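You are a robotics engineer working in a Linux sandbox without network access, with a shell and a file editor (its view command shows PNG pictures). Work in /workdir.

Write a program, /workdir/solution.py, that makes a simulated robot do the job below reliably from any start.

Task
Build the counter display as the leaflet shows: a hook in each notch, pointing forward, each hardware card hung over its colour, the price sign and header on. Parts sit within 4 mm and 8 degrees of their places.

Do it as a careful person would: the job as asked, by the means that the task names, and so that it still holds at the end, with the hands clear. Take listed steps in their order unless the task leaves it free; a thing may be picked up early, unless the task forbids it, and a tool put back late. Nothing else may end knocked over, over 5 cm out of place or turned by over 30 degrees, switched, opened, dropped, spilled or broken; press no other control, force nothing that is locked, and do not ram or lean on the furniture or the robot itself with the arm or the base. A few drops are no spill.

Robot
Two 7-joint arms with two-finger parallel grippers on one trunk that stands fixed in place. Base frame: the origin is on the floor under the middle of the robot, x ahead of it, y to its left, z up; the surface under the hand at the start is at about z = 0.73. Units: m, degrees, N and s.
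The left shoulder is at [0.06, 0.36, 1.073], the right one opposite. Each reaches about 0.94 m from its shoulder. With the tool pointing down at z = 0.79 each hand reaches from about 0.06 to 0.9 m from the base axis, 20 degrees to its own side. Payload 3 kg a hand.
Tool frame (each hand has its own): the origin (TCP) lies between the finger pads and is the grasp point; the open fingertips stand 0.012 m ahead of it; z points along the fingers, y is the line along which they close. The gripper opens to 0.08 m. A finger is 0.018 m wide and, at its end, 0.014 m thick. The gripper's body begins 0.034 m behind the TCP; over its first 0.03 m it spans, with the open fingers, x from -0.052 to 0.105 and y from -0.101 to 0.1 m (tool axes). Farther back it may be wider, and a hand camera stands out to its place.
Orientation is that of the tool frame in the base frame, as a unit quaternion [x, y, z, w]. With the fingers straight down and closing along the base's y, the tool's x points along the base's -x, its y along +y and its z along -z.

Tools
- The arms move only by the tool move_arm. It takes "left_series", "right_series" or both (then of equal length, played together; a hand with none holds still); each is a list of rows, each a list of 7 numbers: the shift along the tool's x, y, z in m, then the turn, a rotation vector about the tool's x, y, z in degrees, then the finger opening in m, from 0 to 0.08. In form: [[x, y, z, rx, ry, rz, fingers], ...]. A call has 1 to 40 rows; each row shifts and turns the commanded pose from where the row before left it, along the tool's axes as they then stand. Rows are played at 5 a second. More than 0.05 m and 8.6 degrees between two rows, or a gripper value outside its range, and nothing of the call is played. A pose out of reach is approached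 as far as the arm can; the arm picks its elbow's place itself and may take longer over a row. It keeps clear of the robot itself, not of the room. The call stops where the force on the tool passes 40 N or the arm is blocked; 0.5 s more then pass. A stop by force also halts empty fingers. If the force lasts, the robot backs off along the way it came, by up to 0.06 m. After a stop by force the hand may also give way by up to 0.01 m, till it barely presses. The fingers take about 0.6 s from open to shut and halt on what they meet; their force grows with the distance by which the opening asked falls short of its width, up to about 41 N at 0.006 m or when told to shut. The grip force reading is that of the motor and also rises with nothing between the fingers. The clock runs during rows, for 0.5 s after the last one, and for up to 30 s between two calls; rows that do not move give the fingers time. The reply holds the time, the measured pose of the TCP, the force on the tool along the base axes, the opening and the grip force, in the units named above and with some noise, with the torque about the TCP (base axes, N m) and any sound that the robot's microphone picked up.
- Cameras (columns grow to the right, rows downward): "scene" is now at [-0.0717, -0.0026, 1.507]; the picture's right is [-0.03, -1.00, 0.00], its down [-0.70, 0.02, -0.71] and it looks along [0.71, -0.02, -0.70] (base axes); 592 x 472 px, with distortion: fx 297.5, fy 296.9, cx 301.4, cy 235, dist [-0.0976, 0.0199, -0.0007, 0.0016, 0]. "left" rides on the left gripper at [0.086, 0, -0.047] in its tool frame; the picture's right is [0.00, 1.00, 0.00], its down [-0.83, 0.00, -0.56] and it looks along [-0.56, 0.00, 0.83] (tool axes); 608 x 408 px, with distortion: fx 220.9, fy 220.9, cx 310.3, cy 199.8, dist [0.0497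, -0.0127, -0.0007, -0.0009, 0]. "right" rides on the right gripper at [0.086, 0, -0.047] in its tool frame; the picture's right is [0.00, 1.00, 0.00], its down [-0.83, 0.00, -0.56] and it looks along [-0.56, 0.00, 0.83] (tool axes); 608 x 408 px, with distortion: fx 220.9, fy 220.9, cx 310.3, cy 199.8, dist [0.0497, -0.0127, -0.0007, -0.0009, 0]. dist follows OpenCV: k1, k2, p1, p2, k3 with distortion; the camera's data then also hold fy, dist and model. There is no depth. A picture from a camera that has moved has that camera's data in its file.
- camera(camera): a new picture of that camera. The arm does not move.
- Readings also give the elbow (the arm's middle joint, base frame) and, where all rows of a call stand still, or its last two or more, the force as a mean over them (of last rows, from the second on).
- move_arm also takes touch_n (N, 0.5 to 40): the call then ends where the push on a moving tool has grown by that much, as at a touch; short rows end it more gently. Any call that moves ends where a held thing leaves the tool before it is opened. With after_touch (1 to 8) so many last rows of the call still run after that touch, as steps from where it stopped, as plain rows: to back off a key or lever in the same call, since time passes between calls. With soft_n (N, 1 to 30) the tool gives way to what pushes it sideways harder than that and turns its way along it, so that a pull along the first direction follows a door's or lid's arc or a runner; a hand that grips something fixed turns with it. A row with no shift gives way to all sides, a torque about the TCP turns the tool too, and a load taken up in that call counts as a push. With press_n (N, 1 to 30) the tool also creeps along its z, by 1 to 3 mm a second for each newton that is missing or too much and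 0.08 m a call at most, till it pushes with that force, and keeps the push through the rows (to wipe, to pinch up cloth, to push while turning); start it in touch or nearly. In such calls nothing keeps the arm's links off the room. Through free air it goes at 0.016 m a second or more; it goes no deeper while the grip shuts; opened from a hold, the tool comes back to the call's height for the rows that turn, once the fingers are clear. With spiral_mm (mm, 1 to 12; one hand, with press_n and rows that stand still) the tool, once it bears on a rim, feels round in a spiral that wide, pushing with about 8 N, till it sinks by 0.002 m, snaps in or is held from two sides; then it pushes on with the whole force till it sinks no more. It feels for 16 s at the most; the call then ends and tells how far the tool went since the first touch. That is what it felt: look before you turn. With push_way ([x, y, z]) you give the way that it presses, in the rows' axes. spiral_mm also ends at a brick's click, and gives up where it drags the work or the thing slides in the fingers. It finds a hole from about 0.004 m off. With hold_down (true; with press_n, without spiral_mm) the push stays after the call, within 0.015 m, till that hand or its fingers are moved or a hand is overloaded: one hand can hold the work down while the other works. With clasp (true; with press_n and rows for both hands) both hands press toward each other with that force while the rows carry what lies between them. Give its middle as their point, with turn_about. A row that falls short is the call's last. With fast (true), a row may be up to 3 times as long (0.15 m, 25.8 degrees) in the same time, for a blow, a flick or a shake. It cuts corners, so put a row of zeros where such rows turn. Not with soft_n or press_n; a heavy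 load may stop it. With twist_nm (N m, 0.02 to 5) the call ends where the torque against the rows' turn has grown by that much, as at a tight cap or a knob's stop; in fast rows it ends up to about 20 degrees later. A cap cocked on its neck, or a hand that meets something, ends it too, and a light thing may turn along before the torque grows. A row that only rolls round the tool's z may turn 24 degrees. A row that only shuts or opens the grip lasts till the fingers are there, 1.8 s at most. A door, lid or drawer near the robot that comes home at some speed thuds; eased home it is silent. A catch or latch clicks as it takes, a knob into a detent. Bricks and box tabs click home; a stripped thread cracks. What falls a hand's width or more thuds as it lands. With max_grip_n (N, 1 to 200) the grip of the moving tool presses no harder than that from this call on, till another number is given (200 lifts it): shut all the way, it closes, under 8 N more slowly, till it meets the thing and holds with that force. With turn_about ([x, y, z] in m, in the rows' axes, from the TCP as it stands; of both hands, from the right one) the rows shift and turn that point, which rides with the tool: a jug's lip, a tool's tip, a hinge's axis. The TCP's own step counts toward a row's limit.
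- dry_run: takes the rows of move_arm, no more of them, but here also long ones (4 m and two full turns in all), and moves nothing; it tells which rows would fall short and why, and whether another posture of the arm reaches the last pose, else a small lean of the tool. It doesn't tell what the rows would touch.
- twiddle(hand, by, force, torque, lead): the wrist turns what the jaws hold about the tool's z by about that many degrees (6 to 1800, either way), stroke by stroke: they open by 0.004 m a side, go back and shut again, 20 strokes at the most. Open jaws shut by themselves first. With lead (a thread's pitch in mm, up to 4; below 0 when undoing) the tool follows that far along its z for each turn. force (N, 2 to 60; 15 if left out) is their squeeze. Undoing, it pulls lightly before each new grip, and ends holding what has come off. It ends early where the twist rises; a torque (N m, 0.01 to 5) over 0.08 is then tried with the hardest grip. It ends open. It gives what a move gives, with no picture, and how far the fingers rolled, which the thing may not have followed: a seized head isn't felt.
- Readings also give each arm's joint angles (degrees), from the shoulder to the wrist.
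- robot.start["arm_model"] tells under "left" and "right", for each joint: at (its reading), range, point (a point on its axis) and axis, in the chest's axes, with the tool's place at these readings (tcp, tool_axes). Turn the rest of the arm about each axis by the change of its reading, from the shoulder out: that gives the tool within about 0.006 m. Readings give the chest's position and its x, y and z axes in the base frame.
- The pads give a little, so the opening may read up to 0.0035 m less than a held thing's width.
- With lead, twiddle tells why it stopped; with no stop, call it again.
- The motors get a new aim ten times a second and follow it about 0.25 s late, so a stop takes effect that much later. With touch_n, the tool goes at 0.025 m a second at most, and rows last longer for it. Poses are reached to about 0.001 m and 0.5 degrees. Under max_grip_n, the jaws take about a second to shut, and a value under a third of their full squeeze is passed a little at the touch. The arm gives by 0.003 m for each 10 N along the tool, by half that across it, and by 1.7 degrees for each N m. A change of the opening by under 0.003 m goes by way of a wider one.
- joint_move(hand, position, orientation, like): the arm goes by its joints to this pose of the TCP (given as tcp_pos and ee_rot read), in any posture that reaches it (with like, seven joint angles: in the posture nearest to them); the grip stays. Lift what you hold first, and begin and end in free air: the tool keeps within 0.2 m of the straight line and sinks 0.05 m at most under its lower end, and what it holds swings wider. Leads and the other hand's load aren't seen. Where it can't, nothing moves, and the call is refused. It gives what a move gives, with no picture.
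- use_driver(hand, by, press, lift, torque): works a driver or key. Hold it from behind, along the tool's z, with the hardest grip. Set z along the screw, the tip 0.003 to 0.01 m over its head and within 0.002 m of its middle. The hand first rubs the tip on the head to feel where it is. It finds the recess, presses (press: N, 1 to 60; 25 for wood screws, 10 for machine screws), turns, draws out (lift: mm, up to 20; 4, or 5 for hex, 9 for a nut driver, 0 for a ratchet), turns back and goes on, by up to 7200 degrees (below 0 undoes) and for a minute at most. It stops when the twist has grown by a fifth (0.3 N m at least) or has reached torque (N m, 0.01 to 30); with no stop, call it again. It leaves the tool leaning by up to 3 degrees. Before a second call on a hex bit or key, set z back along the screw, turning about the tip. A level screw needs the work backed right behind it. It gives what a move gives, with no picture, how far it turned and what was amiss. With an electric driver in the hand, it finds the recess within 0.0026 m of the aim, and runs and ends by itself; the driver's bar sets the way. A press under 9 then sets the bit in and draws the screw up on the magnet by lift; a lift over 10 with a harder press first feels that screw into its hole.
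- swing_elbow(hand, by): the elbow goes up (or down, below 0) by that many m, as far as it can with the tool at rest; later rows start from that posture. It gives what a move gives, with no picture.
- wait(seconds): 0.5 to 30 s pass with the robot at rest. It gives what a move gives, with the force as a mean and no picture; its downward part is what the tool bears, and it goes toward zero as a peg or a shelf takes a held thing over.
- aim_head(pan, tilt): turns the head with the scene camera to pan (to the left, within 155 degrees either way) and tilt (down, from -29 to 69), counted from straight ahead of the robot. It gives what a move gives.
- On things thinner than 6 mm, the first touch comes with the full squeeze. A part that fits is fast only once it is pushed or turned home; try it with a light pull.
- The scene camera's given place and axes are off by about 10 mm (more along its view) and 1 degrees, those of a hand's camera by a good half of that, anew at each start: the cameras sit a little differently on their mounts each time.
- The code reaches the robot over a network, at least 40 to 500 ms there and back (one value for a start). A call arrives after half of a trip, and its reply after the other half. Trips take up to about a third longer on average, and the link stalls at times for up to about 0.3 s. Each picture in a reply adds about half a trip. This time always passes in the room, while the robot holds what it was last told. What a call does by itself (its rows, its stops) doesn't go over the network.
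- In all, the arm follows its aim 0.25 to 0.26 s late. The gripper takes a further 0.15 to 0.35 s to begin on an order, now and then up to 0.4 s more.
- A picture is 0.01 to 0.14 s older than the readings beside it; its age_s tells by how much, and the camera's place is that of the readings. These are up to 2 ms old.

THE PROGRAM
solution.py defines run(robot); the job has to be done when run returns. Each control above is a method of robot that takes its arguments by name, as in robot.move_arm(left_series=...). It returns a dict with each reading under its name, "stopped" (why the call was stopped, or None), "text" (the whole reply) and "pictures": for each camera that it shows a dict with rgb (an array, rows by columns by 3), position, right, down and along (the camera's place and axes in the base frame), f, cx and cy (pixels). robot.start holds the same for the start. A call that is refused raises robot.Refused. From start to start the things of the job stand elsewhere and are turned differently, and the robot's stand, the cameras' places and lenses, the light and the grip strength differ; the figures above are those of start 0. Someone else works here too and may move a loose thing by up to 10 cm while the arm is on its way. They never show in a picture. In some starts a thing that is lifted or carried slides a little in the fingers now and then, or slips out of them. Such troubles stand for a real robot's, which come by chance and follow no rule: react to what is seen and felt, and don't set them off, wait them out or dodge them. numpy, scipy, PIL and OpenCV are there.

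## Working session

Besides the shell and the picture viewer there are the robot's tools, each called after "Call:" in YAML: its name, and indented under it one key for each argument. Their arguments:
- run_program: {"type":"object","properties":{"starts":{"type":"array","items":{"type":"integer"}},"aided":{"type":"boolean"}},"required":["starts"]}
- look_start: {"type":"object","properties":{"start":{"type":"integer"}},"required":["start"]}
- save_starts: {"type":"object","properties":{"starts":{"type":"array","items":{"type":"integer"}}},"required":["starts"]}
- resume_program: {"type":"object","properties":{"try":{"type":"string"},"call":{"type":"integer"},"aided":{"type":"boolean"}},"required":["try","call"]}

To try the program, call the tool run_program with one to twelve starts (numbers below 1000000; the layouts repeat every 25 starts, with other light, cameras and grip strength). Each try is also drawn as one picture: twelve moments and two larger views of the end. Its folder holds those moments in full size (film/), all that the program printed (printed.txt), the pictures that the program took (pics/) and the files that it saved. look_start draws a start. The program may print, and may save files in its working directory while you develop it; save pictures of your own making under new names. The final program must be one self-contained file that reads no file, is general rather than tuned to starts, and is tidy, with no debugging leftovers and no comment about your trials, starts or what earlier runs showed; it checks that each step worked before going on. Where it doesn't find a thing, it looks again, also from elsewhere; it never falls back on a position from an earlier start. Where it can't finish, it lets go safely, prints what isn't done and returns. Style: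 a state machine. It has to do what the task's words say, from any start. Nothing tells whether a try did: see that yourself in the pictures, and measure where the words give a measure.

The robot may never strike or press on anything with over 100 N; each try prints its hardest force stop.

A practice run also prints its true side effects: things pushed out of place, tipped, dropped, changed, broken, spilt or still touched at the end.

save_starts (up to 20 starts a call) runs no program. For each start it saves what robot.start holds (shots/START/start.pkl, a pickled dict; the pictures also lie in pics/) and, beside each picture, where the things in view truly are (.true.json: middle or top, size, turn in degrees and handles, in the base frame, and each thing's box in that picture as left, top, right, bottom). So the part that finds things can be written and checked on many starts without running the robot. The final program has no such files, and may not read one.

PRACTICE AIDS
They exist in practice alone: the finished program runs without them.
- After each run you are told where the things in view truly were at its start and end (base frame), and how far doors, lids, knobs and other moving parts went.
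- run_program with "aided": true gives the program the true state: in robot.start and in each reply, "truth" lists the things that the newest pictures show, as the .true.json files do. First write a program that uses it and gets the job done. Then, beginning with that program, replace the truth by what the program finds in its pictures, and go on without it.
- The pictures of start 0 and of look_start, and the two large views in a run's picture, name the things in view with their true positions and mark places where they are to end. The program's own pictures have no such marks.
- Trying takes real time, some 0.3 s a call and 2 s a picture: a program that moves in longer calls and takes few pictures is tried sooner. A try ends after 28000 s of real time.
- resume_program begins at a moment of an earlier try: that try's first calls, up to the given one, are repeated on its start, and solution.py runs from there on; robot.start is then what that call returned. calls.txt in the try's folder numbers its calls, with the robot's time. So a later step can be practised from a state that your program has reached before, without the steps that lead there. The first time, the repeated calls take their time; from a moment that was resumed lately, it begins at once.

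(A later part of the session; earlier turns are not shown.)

```bash
cd /workdir && wc -l src/*.py && cat dev/sm.sh && sh dev/sm.sh runs/023_start119 | tail -80
```

```text
   113 src/a_geom.py
   109 src/b_kin.py
   180 src/c_shape.py
   202 src/d_kit.py
   287 src/e_view.py
   204 src/f_world.py
   398 src/f_z_find.py
   247 src/g_arm.py
   403 src/h_plan.py
   293 src/i_eyes.py
   326 src/j_build.py
  2762 total
#!/bin/sh
grep -v "^    gauge\|^    hand\|^    follow\|^  \(approach\|carry\|watch\|verify\|set_down\|board\)\|observer dist\|    touch" "$1/printed.txt" | sed 's/ (tilt \([0-9]*\) az \([-0-9]*\) cam [-+.0-9]*)/ <\1,\2>/g; s/ cpu [0-9]*$//' | cut -c1-${2:-170}
  survey #0 t=0
LEG right post: crossbar[-22 -30  17] w14~ right <25,-179> -> [-60. 250.  12.] <0,177> real 222
LEG right post: post[100 240  96] w18 right <45,-0> -> right post <45,-0> real 271
LEG left post: post[100 320  96] w18 left <45,-1> -> left post <45,-0> real 370
LEG price sign: price sign[-100 -300   21] w4 right <15,90> -> price sign <15,90> real 462
LEG crossbar: crossbar[-59 250  13] w14 right <15,89> -> crossbar <15,90> real 564
  true_up #240 t=434
LEG hook over green: hook[-133  270   12] w21 right <15,106> -> hook over green <15,90> real 671
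LEG hook over blue: hook[ 20 250  12] w16 left <0,77> -> [-75. 250.  12.] <0,177> real 744
LEG hook over blue: hook[-75 250  13] w21 right <15,-58> -> hook over blue <15,90> real 796
LEG hook over yellow: hook[ 24 396  12] w16 left <30,94> -> hook over yellow <30,-0> real 885
LEG hook over red: hook[201 338   7] w16 left <22,3> -> [-30. 250.  12.] <30,60> real 956
LEG hook over red: hook[-31 249  12] w21 right <30,-30> -> hook over red <30,90> real 1005
the hook sits badly and is taken again
LEG hook over red: hook[ 56 102 181] w21 right <26,87> -> hook over red <30,90> real 1093
LEG red card: red card[-125 -211    7] w46 right <15,-164> -> red card <77,1> real 1197
LEG yellow card: yellow card[-134 -346    7] w46 right <15,-53> -> yellow card <76,-0> real 1317
the yellow card sits badly and is taken again
LEG yellow card: yellow card[ 48  33 132] w31 right <62,-1> -> yellow card <68,1> real 1447
the yellow card sits badly and is taken again
LEG yellow card: yellow card[ 51  34 130] w31 left <76,-4> -> yellow card <82,-0> real 1553
LEG blue card: blue card[-189 -231    3] w31 right <27,-25> -> blue card <75,-1> real 1656
LEG green card: green card[  12 -419    8] w46 right <0,-7> -> green card <92,2> real 1769
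   ! call 740 move_arm stopped in row 8 (right hand): the arm was blocked (hand on something outside); the commanded pose i []
  inspect #757 t=1286
LEG header: header[-125    1   34] w6 right <30,89> -> header <30,90> real 1923
    search header 3 views trust 1.4 g/a 1.6 a 37120 e 0.60/2910 d 0.3 [-179   -3    9] err [-0.4  0.8  1. ] (yaw -90.0 tilt 118)
NO ERRAND for header
  survey #777 t=1327
NO ERRAND for header
  survey #810 t=1391
  finish #841 t=1450
Not done: header
end t=1450 real 2090 cpu 154 mem 378 calls 841 pics 274 troubles 0
```

```bash
cd /workdir && cat src/j_build.py
```

```text
# ---------------------------------------------------------------- the job

State = enum.Enum("State", "SURVEY SEARCH CHOOSE DRAG APPROACH GRIP LIFT ROUTE CARRY WATCH ALIGN INSERT TRUE_UP "
                           "SET_DOWN RELEASE VERIFY RECOVER INSPECT FINISH DONE")

MOST_SETBACKS, MOST_TROUBLES, MOST_SEARCHES, MOST_ROUTES = 24, 40, 4, 6
NUDGES = np.array([(0, 0), (0, 0), (1, 0), (-1, 0), (0, 1), (0, -1), (2, 0), (-2, 0), (1, 1), (-1, -1), (1, -1), (-1, 1)]) * 1.2


class Builder:
    """The state machine. Each state is a method that does one step, checks it and names the next state."""

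    def __init__(self, robot):
        self.world = World()
        self.rig = Rig(robot, self.world)
        self.eyes, self.strategy = Eyes(self.rig), Strategy(self.rig)
        self.plan = self.leg = self.way_out = None
        self.surveys = self.searches = self.troubles = self.routes = self.nudges = 0
        self.inspected = False

    def run(self, state=State.SURVEY):
        while state is not State.DONE:
            try:
                state = getattr(self, state.name.lower())()
            except Trouble as trouble:
                print(f"{state.name.lower()}: {trouble}")
                self.troubles += 1
                state = State.DONE if state is State.FINISH else State.RECOVER if self.troubles < MOST_TROUBLES else State.FINISH
        undone = [place.name for place in self.world.places if not place.part]
        print("Not done: " + ", ".join(undone) if undone else "The display is built.")

    @property
    def arm(self):
        return self.leg.arm

    @property
    def part(self):
        return self.leg.part

    @property
    def place(self):
        return self.leg.destination.place

    def survey(self):
        for arm in self.rig.arms:
            arm.park()
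        self.surveys += 1
        look = self.eyes.first_survey if self.world.leaflet.pose is None else self.eyes.survey
        look(scatter=0.05 * (self.surveys > 1))
        return State.CHOOSE

    def search(self):
        """Seek the lost parts: first round where they were last seen, then all over the table."""
        self.searches += 1
        lost = [part for part in self.world.lost() if part.last_seen is not None]
        if self.searches > 1 or not lost:
            return State.SURVEY
        self.eyes.look_around(apply(lost[0].last_seen, lost[0].shape.middle))
        return State.CHOOSE

    def choose(self):
        self.leg = None
        if self.world.lost() and self.searches < MOST_SEARCHES:
            return State.SEARCH
        for part in self.world.lost():
            part.missing = True
        self.searches = self.routes = self.nudges = 0
        empty = [place for place in self.world.places if not place.part]
        due = next((place for place in empty if place.kind is empty[0].kind and place.setbacks < MOST_SETBACKS), None)
        if due in (None, self.world.places[-1]) and not self.inspected:
            return State.INSPECT
        if due is None:
            return State.FINISH
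        self.inspected = due is self.world.places[-1]
        errand = self.strategy.errand(due)
        if errand:
            due.setbacks += 1
            self.plan, self.leg = errand
            return State.APPROACH
        self.leg = self.strategy.last_resort(due)
        for part in self.world.parts:
            part.misses = part.misses[-2:]
        due.setbacks += MOST_SETBACKS // (6 if self.leg else 2)
        return State.DRAG if self.leg else State.SURVEY

    def drag(self):
        """Press the shut fingertips on the part, draw it toward the robot, and see where it has got to."""
        arm, part, way = self.arm, self.part, self.leg.destination.way[0] * (1, 1, 0)
        arm.other.park()
        arm.fingers(0)
        arm.travel(self.leg.postures[0])
        over = part.pose @ self.leg.grip.poses[0]
        if arm.feel(over, force=2) or arm.feel(moved(over, -0.025 * Z), step=0.0013, force=2):
            arm.glide(moved(arm.aim, way), step=0.002, press_n=3, push_way=(-arm.pose[2, :3]).tolist())
            part.pose = moved(part.pose, way)
        arm.feel(moved(arm.pose, 0.02 * Z), force=10)
        arm.withdraw(STANDOFF)
        self.eyes.look_around(part.middle)
        return State.CHOOSE

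    def missed(self, why):
        return Trouble(f"the {self.part.name} {why}")

    def approach(self):
        """Bring the open hand up to the part, and see that the part is where it was thought to be."""
        arm, part, grip, expected = self.arm, self.part, self.leg.grip, self.part.pose
        arm.other.park()
        postures, costs = arm.reach(site_of(self.world, part).paths(grip.takes), self.world.obstacles(part))
        arm.fingers(grip.spans[0] + 2 * FINGER_SPARE)
        way = arm.route(postures[0, 0]) if np.isfinite(costs[0]) else None
        if way is None:
            raise self.missed("is out of reach")
        arm.follow(way)
        self.eyes.glance(arm)
        self.eyes.locate(part, busy=arm)
        if part.pose is None or not within(part.miss(expected), 0.0035, 6):
            self.world.take_stock()
            return State.CHOOSE
        arm.other.park()
        if arm.feel(part.pose @ grip.takes[0] @ shift(z=-0.028)):
            raise self.missed("is not free to be taken")
        self.eyes.shoot(arm).play = 0.1
        if not self.eyes.confirm(part, least=-0.6) or not within(part.miss(expected), 0.005, 9):
            raise self.missed("is not where it was")
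        return State.GRIP

    def grip(self):
        arm, part, grip = self.arm, self.part, self.leg.grip
        target = part.pose @ grip.takes[0]
        if arm.feel(target @ shift(z=-0.004)) or arm.feel(target, step=0.0013, force=3):
            if (inv(target) @ arm.pose)[2, 3] < -0.003:
                raise self.missed("is not free to be taken")
            arm.glide(arm.pose @ shift(z=-0.0004))
        else:
            arm.settle(target, 0.0005)
        arm.fingers(0)
        width, straight, askew = arm.width, grip.widths[0], grip.spans[0]
        if not straight - PAD_GIVE < width < askew + 0.002:
            arm.fingers(max(askew, width) + 2 * FINGER_SPARE)
            raise self.missed(f"is not in the fingers as it should be: they stand at {1000 * width:.1f} mm")
        self.way_out = site_of(self.world, part).way
        self.world.vacate(part)
        tool = between(grip.poses[0], grip.takes[0], np.clip((width - straight) / (askew - straight + 1e-6), 0, 1))
        arm.hold(part, grip.but(widths=np.maximum(grip.widths, width)), tool @ shift(z=(inv(target) @ arm.pose)[2, 3]))
        return State.LIFT

    def lift(self):
        start = self.arm.pose
        if self.arm.feel(*[moved(start, offset) for offset in self.way_out], force=10):
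            self.arm.feel(start)
            self.arm.release()
            raise self.missed("is caught on something")
        self.eyes.check_hold(self.arm)
        return State.ROUTE

    def route(self):
        """See where the part can go as it now sits in the fingers; after many attempts, any free spot will do."""
        self.routes += 1
        planner = self.strategy.planner(self.part)
        errand = first_of([functools.partial(planner.onward, self.leg.destination), self.plan] * (self.routes <= MOST_ROUTES)
                          + [planner.anywhere] * (self.routes <= MOST_ROUTES + 3))
        if not errand:
            self.let_go(self.arm)
            raise Trouble(f"there is nowhere to bring the {self.part.name}")
        self.leg = errand[1]
        return State.CARRY

    def carry(self):
        self.arm.other.park()
        self.arm.travel(self.leg.postures[-1])
        if self.eyes.check_hold(self.arm):
            return State.ROUTE
        return State.WATCH if self.place else State.SET_DOWN

    def watch(self):
        """Let the other hand look on while the part goes in."""
        arm, site = self.arm, self.leg.destination
        room = sum((arm.links(q) + arm.hand().carried(T) for q, T in zip(self.leg.postures, site.paths(arm.grip.poses)[0])), Boxes())
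        self.eyes.watch(arm, site, room)
        return State.ROUTE if self.eyes.check_hold(arm, self.place) else State.ALIGN

    def tool_for(self, offset):
        """The tool's pose with the held part at this offset from its seat, and nudged as it is to be by now."""
        nudge = NUDGES[self.nudges % len(NUDGES)] @ np.diag(self.place.play)[self.place.play > 0]
        return self.part.nearest(self.world.seat(self.place) @ pose(offset + nudge)) @ self.arm.grip.poses[0]

    def back_out(self, way):
        """Draw the part out of its place along what is left of this way."""
        depth = np.linalg.norm(self.arm.pose[:3, 3] - self.tool_for(0)[:3, 3])
        self.arm.feel(*[self.tool_for(offset) for offset in way if np.linalg.norm(offset) > depth], force=15)

    def align(self):
        """Line the part up with its place by sight, just before it would touch."""
        arm, mouth = self.arm, self.place.way[-2]
        if not arm.feel(self.tool_for(mouth)):
            arm.settle(self.tool_for(mouth))
            if not self.eyes.check_hold(arm, self.place):
                arm.settle(self.tool_for(mouth))
                return State.INSERT
        self.back_out(self.place.way)
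        return State.ROUTE

    def sunk(self):
        """The held part's height over its seat if it seems to be below it, and so must have slid up in the fingers."""
        return min(self.part.middle[2] - apply(self.world.seat(self.place), self.part.shape.middle)[2], 0)

    def insert(self):
        """Feel the part in, and see that it is in; if it meets a rim, try a little to the side."""
        arm, place = self.arm, self.place
        way = (*place.way[-3::-1], Z * (place.drop or -0.02))
        rests = arm.feel(*[self.tool_for(offset) for offset in way], step=0.0015, force=place.force) and not place.drop
        if gap(arm.pose, self.tool_for(Z * (self.sunk() if rests else place.drop)))[0] < 0.0045:
            self.eyes.check_hold(arm, place)
            if place.kind is CARD:
                arm.feel(self.tool_for(Z * place.drop), step=0.0015, force=place.force)
            if within(self.part.miss(self.world.seat(place) @ shift(z=self.sunk() if rests else place.drop)), 0.0045, 7):
                return State.TRUE_UP if place.kind in (CROSSBAR, HEADER) else State.RELEASE
        self.back_out(place.way[:-1])
        self.nudges += 1
        if self.nudges >= len(NUDGES):
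            raise self.missed("does not go into its place")
        return State.ALIGN

    def true_up(self):
        """Rock both posts back and upright again: with their feet at the front of the sockets, the cards cannot lean them."""
        arm, home = self.arm, self.world.plinth @ self.place.home
        back, side = home[:3, 0], 1 if apply(inv(home), arm.pose[:3, 3])[1] > 0 else -1
        upright = moved(arm.pose, back * (back @ (apply(home, self.part.shape.middle) - self.part.middle)))
        arm.feel(moved(upright, 0.008 * back + 0.001 * Z), step=0.0008, force=6)
        nearer_post = home @ shift(y=side * POST_Y[1] / 1000)
        arm.glide(nearer_post @ turn(Z, 0.6 * side) @ inv(nearer_post) @ arm.aim, step=0.0008)
        arm.glide(moved(upright, 0.002 * back), step=0.001)
        return State.RELEASE

    def set_down(self):
        self.arm.other.park()
        target = self.leg.destination.pose @ self.arm.grip.poses[0]
        if not self.arm.feel(moved(target, 0.005 * Z), force=3):
            self.arm.feel(moved(target, -0.015 * Z), step=0.0013, force=2.5)
        return State.RELEASE

    def release(self):
        self.arm.release()
        if self.arm.withdraw(STANDOFF):
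            raise Trouble("the hand has met something as it drew back")
        return State.VERIFY

    def verify(self):
        """See that the part has come to rest where it should."""
        part, place, let_go = self.part, self.place, self.part.pose
        self.eyes.glance(self.arm)
        if place:
            part.pose = part.nearest(self.world.rest(place))
            self.eyes.gauge(place, {})
        self.eyes.locate(part, let_go)
        if part.pose is None:
            raise Trouble(f"the {part.name} is not where it was let go")
        if place:
            place.tries += 1
            well = self.eyes.sits_well(part, place, place.tries < 3)
            if not well:
                self.eyes.look_at_part(part)
                well = self.eyes.sits_well(part, place, place.tries < 3)
            if well:
                place.fill(part)
            else:
                print(f"the {part.name} sits badly and is taken again")
        if part.kind is HEADER:
            self.eyes.update([other.part for other in self.world.places if other.part and other.kind is CARD])
        return State.CHOOSE

    def recover(self):
        """Get the hands free, with any part set down, and have a fresh look."""
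        leg, self.inspected = self.leg, False
        if leg:
            leg.part.misses.append(leg.grip.takes[0])
        if leg and leg.arm.load:
            if self.place:
                self.back_out(self.place.way)
            leg.arm.feel(moved(leg.arm.pose, 0.02 * Z))
            self.routes = max(self.routes, MOST_ROUTES)
            return State.ROUTE
        self.leg = None
        if self.world.leaflet.pose is None:
            return State.SURVEY
        if leg and not leg.arm.parked_now():
            leg.arm.withdraw(0.05)
            if leg.part.pose is not None:
                self.eyes.look_around(leg.part.middle)
        return State.CHOOSE

    def let_go(self, arm):
        """Lower the held part till it touches, and open the fingers."""
        part = arm.load
        arm.feel(moved(arm.pose, Z * (TABLE_HEIGHT - apply(part.pose, part.shape.corners)[:, 2].min())), force=3)
        arm.release()
        self.world.lose(part)

    def inspect(self):
        """Look the display over before it is topped off; a part out of true is fitted anew, unless it carries another."""
        self.eyes.views = []
        for side in (1, 1, -1, -1):
            self.eyes.look_at(apply(self.world.board, [(0.04, side * y, z) for y in (0.03, 0.1, 0.15) for z in (0.05, 0.13, 0.19)]), 0.22)
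        self.eyes.update([place.part for place in self.world.places if place.part])
        for place in self.world.places:
            part, strictly = place.part, place.kind is PRICE and place.tries < 3
            if part and not self.world.bears(part) and not self.eyes.sits_well(part, place, strictly):
                print(f"the {part.name} sits badly and is taken again")
                place.part = None
        self.inspected = True
        return State.CHOOSE

    def finish(self):
        for arm in self.rig.arms:
            if arm.load:
                self.let_go(arm)
                arm.withdraw(STANDOFF)
        for arm in self.rig.arms:
            arm.park()
        return State.DONE


def run(robot):
    Builder(robot).run()
```

```bash
cd /workdir && cat src/i_eyes.py
```

```text
# ---------------------------------------------------------------- looking

# Where the left camera stands, what it looks at (mm, in the board's frame) and where its picture's down points.
HIGH_VIEWS = [((-250, 400, 310), (-90, 380, 0), X), ((-30, 330, 300), (20, 100, 0), -Y), ((110, 400, 330), (110, 380, 0), -X),
              ((90, 130, 330), (70, 100, 0), -X), ((-150, 80, 330), (-120, 80, 0), -X), ((-170, 200, 300), (50, 150, 0), X),
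              ((-50, 20, 300), (0, 220, 0), Y)]
CLOSE_VIEWS = [((30, 130, 170), (55, 20, 16), -Y), ((30, 20, 190), (55, 20, 16), -X), ((-20, -40, 160), (55, 40, 16), X + Y)]
SLIDE = (0.003, 5)
SIGHT_WAYS = np.array([(turn(Z, round_about) @ turn(Y, -up))[:3, 0]
                       for up in (5, 20, 35, 50, 65, 80) for round_about in range(0, 360, 20)])
SIGHT_FRAMES = np.array([[frame(0, -way, np.cross(way, Z)) @ turn(Z, roll) for roll in range(0, 360, 45)] for way in SIGHT_WAYS])


class Eyes:
    """Takes pictures and keeps the world in step with them; `views` holds those since a part was last moved."""

    def __init__(self, rig):
        self.rig, self.world, self.views = rig, rig.world, []
        pictures = rig.readings["pictures"]
        self.lenses = {camera: Lens(picture) for camera, picture in pictures.items()}
        self.mounts = {arm: inv(arm.pose) @ given_pose(pictures[arm.side]) for arm in rig.arms}
        self.random = np.random.default_rng(0)

    def picture(self, camera, blockers):
        view = View(self.rig.robot.camera(camera=camera)["pictures"][camera], self.lenses[camera], blockers)
        view.weigh_colours(self.world.drawn())
        return view

    def shoot(self, arm):
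        view = self.picture(arm.side, finger_boxes(arm.width).carried(arm.pose) + arm.other.body())
        self.views = self.views[-19:] + [view]
        return view

    def glance(self, arm):
        """Fresh views: from a working arm, whose readings or load set the frame, and from the other one if that is watching."""
        self.views = []
        self.shoot(arm).play = 1.5 if arm.load else 0.1
        if not arm.other.parked_now():
            self.shoot(arm.other).play = 4

    def point(self, arm, cameras, shunned=Boxes()):
        """Bring a hand's camera to the first of these poses that the arm can get to; tells whether there was one."""
        tools = cameras @ inv(self.mounts[arm])
        tools = tools[np.isfinite(arm.chain.ease(tools))]
        obstacles = self.world.obstacles() + self.world.hiding_room() + arm.other.body() + shunned
        batches = (some[arm.hand().gaps(some, obstacles, 0.03) > 0.018][:24] for some in np.array_split(tools, 1 + len(tools) // 50))
        reached = (arm.reach(some[:, None], obstacles) for some in batches if len(some))
        for posture in itertools.islice((q for postures, costs in reached for q in postures[costs < 2.5][:2, 0]), 4):
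            way = arm.route(posture)
            if way is not None:
                arm.follow(way)
                return True
        return False

    def tour(self, stops, scatter=0.0):
        """Take a picture with each hand from each of the stops, or from as near to it as there is room."""
        for arm in self.rig.arms:
            mirror = np.array([1, arm.outward[1], 1])
            for eye, target, down in stops:
                eye, target = apply(self.world.board, np.array([eye, target]) * mirror / 1000)
                eye += scatter * self.random.uniform(-1, 1, 3) * (1, 1, 0)
                home = unit((arm.chain.shoulder - eye) * (1, 1, 0))
                shifts = sorted((rise * Z + pull * home for rise in np.arange(0, 0.1, 0.015) for pull in np.arange(0, 0.2, 0.02)),
                                key=np.linalg.norm)
                if self.point(arm, np.array([frame(eye + v, target - eye - v, np.cross(down * mirror, target - eye - v))
                                             for v in shifts])):
                    self.shoot(arm)
            arm.park()

    def vantages(self, arm, points, distance, screens, across):
        """Camera poses and their merits, the best first: from where the points are in sight and have not been seen yet.

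        `across` is a line along which a look would tell most, if there is one."""
        middle = points.mean(0)
        earlier = [view.eye - middle for view in self.views if view.project(middle)[1]]
        novelty = [min([angle(way, other) for other in earlier if np.linalg.norm(other) < 1.6 * distance] + [50]) / 50
                   for way in SIGHT_WAYS]
        in_sight = [1 - screens.hide(points, middle + distance * way).mean() for way in SIGHT_WAYS]
        merits = 3 * np.array(in_sight) + 1.5 * np.array(novelty) + 0.5 * SIGHT_WAYS[:, 2] + np.abs(SIGHT_WAYS @ across)
        further = np.array([1, 1.25, 1.55])[:, None, None]
        cameras = (SIGHT_FRAMES @ np.array([shift(z=-distance * factor) for factor in further.ravel()])[:, None, None])
        cameras = moved(cameras.reshape(-1, 4, 4), middle)
        tools = cameras @ inv(self.mounts[arm])
        merits = (np.broadcast_to(merits[:, None] - 1.5 * further, (3, *SIGHT_FRAMES.shape[:2])).ravel() + arm.chain.ease(tools)
                  + 0.15 * np.einsum("nij,ij->n", tools[:, :3, :3], arm.pose[:3, :3])
                  - np.linalg.norm(tools[:, :3, 3] - arm.pose[:3, 3], axis=1))
        order = np.argsort(-merits)[:900]
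        return cameras[order], merits[order]

    def look_at(self, points, distance, part=None, busy=None):
        """Take one more picture of the points, which may lie on a part; a busy arm stays where it is meanwhile."""
        screens = (self.world.drawn(part) + (busy.body() if busy else Boxes())).grown(-0.002)
        options = [(arm, *self.vantages(arm, points, distance, screens, 0 * Z)) for arm in self.rig.arms if arm is not busy]
        for arm, cameras, _ in sorted(options, key=lambda option: -option[2][0]):
            if not busy:
                arm.other.park()
            if self.point(arm, cameras, busy.body().grown(0.02) if busy else Boxes()):
                self.shoot(arm)
                break

    def look_at_part(self, part, busy=None):
        self.look_at(part.marks(), 0.12 + 0.4 * np.ptp(part.shape.corners), part, busy)

    def watch(self, arm, site, room):
        """Bring the other hand's camera to where it sees the held part and its site, but keeps out of the room."""
        part = arm.load
        screens = (self.world.drawn(part) + arm.body()).grown(-0.002)
        cameras, _ = self.vantages(arm.other, np.vstack([part.marks(), part.marks(site.pose)]),
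                                   0.15 + 0.3 * np.ptp(part.shape.corners), screens, arm.pose[:3, 1])
        self.point(arm.other, cameras, room.grown(0.015))

    def find_board(self):
        """Find the plinth roughly: with the head's camera, turned this way and that, or else with a hand's."""
        level = TABLE_HEIGHT - BOARD.low[2] + (PLINTH_TOP + 1) / 1000
        for pan, tilt in ((0, 45), (0, 35), (20, 45), (-20, 45), (0, 58)):
            self.rig.ask("aim_head", pan=pan, tilt=tilt)
            found = find_patches(self.picture("scene", Boxes()), level)
            if found:
                return found[0]
        for arm, ahead in itertools.product(self.rig.arms, (0.75, 0.6, 0.9)):
            eye, target = np.array([0.45, 0, 1.15]) + 0.1 * arm.outward, np.array([ahead, 0, level])
            arm.other.park()
            found = self.point(arm, frame(eye, target - eye, -Y)[None]) and find_patches(self.shoot(arm), level)
            if found:
                return found[0]
        raise Trouble("the plinth is nowhere to be seen")

    def calibrate(self, roughly):
        """Find where the board lies and how the hands' cameras sit, from the plinth in all the views."""
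        if roughly:
            level = apply(self.world.board, Z * (PLINTH_TOP + 1) / 1000)[2]
            sightings = [(view, *patch) for view in self.views for found in [find_patches(view, level)] if found for patch in found[1]]
            if min(sum(view.lens is self.lenses[arm.side] for view, _, _ in sightings) for arm in self.rig.arms) < 8:
                self.world.board = None
                raise Trouble("the hands' cameras see too little of the plinth")
            self.world.board = align_patches(self.world.board, sightings)
        plinth = Guess(PLINTH, self.world.board, spread_of(5, (0.01, 0.01, 1)))
        adjust([plinth], self.views, self.world.shown(), lenses=[self.lenses[arm.side] for arm in self.rig.arms])
        self.world.board = self.world.plinth = plinth.pose
        for view in self.views:
            view.weigh_colours(self.world.drawn())

    def first_survey(self, scatter):
        """Find the board, the leaflet and the parts, and how the cameras sit."""
        if self.world.board is None:
            self.world.board = self.find_board()
        self.views = []
        self.tour(HIGH_VIEWS, scatter)
        self.calibrate(roughly=True)
        self.world.leaflet.pose = Finder(self.world, self.world.leaflet, self.views).leaflet().pose
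        doubtful = self.seek_lost()
        self.tour(CLOSE_VIEWS)
        self.calibrate(roughly=False)
        for part in self.world.known(self.world.leaflet):
            self.confirm(part)
        for part in doubtful:
            self.inspect(part)
        self.world.take_stock()

    def survey(self, scatter):
        """Look over the whole table again."""
        self.views = []
        self.tour(HIGH_VIEWS, scatter)
        self.update(self.world.known(self.world.leaflet))

    def look_around(self, point):
        """Look at the surroundings of a point, and at the board below it, from three sides."""
        self.views = []
        below = np.r_[point[:2], self.world.board[2, 3] + 0.01]
        ring = np.array([below + 0.07 * turn(Z, degrees)[:3, 0] for degrees in range(0, 360, 30)] + 4 * [point])
        for _ in range(3):
            self.look_at(ring, 0.22)
        self.update([part for part in self.world.known(self.world.leaflet) if part.solid.distance(ring).min() < 0.06])

    def update(self, parts):
        """Check those of the parts that the views show, and seek all that are lost."""
        shown = [part for part in parts if not self.world.bears(part) and Finder(self.world, part, self.views).shows()]
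        unsure = [part for part in shown if not self.confirm(part)]
        doubtful = self.seek_lost()
        for part in unsure:
            self.locate(part)
        for part in doubtful:
            self.inspect(part)
        self.world.take_stock()

    def confirm(self, part, *other_poses, least=0.0):
        """Whether the views bear out that the part is about where it is thought to be; if so, its pose is refined."""
        finder = Finder(self.world, part, self.views)
        guess = finder.follow(*other_poses)
        if not guess:
            return False
        doubt = guess.doubt(part.shape.corners)
        has_moved = part.travel(guess.pose) > 0.003 + doubt
        if finder.trust(guess) < (1 if has_moved else least):
            return False
        if has_moved or doubt < 0.0015:
            part.pose = guess.pose
        return True

    def locate(self, part, *other_poses, busy=None):
        """Make sure where a part is: in doubt with more looks, and then by a search. It is lost if that fails."""
        for least in (0.3, 0.1):
            if self.confirm(part, *other_poses, least=least):
                return
            self.look_at_part(part, busy)
        if not self.confirm(part, *other_poses):
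            self.search(part)

    def search(self, part):
        """Seek a part all over the views; tells how far the find is to be trusted."""
        finder = Finder(self.world, part, self.views)
        seats = [self.world.rest(place) for place in self.world.places
                 if place.takes(part) and place.carried() and place.part in (None, part)]
        guess = finder.search([T for T in (part.pose, part.last_seen) if T is not None][:1] + seats)
        if guess:
            part.pose = guess.pose
        else:
            self.world.lose(part)
        return finder.certainty(guess)

    def seek_lost(self):
        """Seek the lost parts; gives the finds that are in doubt."""
        return [part for part in self.world.parts if part.pose is None and 0 < self.search(part) < 1]

    def inspect(self, part):
        """Have a closer look at a part, from two sides, and fit it afresh."""
        for _ in range(2):
            self.look_at_part(part)
        self.search(part)

    def follow_droop(self, place):
        """Note how far the hook in a place has drooped under the weight of the cards."""
        hook, fits = place.part, []
        for degrees in (0, -2.5, 2.5, 5):
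            guess = Guess(hook.shape, place.found @ turn(Y, -degrees), spread_of(1.2, 1), place.found)
            adjust([guess], self.views, self.world.shown(hook))
            fits.append((guess.edge_support - 20 * bool(degrees), guess.first))
        place.found = max(fits, key=lambda fit: fit[0])[1]

    def gauge(self, place, guesses):
        """Fit the plinth, what carries a place and these guesses (by part) to the views, and the views to each other."""
        for support in place.supports:
            if support.kind is HOOK:
                self.follow_droop(support)
            spread = spread_of(1.2, 1.5 if support.kind is HOOK else 0.3)
            guesses = {**guesses, support.part: Guess(support.part.shape, support.found, spread)}
        plinth = Guess(PLINTH, self.world.board, spread_of((1.2, 1.2, 0.8), 0.15), self.world.board @ place.home)
        self.views = adjust([plinth, *guesses.values()], self.views, self.world.shown(*guesses))
        self.world.plinth = plinth.pose
        for part, guess in guesses.items():
            part.pose = guess.pose

    def fit_load(self, arm):
        """The pose in which the views show the held part, and how far that is to be trusted."""
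        finder = Finder(self.world, arm.load, self.views)
        guess = finder.in_hand(arm.pose, arm.grip)
        return guess.pose, finder.trust(guess)

    def check_hold(self, arm, place=None):
        """Measure how the held part sits in the fingers, and where a place is; tells whether the part has slid.

        What the hand's own camera shows of a slide is in doubt till the other hand has seen it from the side."""
        part, before = arm.load, arm.load.pose
        self.glance(arm)
        if place:
            self.gauge(place, {})
        T, trust = self.fit_load(arm)
        if arm.other.parked_now() and not place and (trust < -0.6 or not within(part.miss(T), *SLIDE)):
            self.watch(arm, Site(part.pose), arm.body())
            self.glance(arm)
            T, trust = self.fit_load(arm)
        if arm.width < 0.001 and trust < -0.5:
            arm.note_slip()
        if not within(part.miss(T), 0.0015, 2.5):
            part.pose = T
            part.pose = self.fit_load(arm)[0]
        if place:
            self.gauge(place, {part: pinched(part.shape, part.pose, arm.pose, arm.grip, 1)})
        arm.hold(part, arm.grip, inv(part.pose) @ arm.pose)
        return not within(part.miss(before), *SLIDE)

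    def sits_well(self, part, place, strictly):
        """Whether the views show a part in its place; strictly, with some of the tolerance to spare."""
        if part.miss(self.world.rest(place))[0] > 0.012:
            return False
        self.gauge(place, {part: Finder(self.world, part, []).loosely(part.pose, 1)})
        rest = self.world.rest(place)
        if not strictly:
            return within(part.miss(rest), *TOLERANCE)
        sideways = abs(apply(inv(rest), part.middle)[1])
        return within(part.miss(rest), *np.multiply(TOLERANCE, 0.75)) and (part.kind is not POST or sideways < 0.0015)
```

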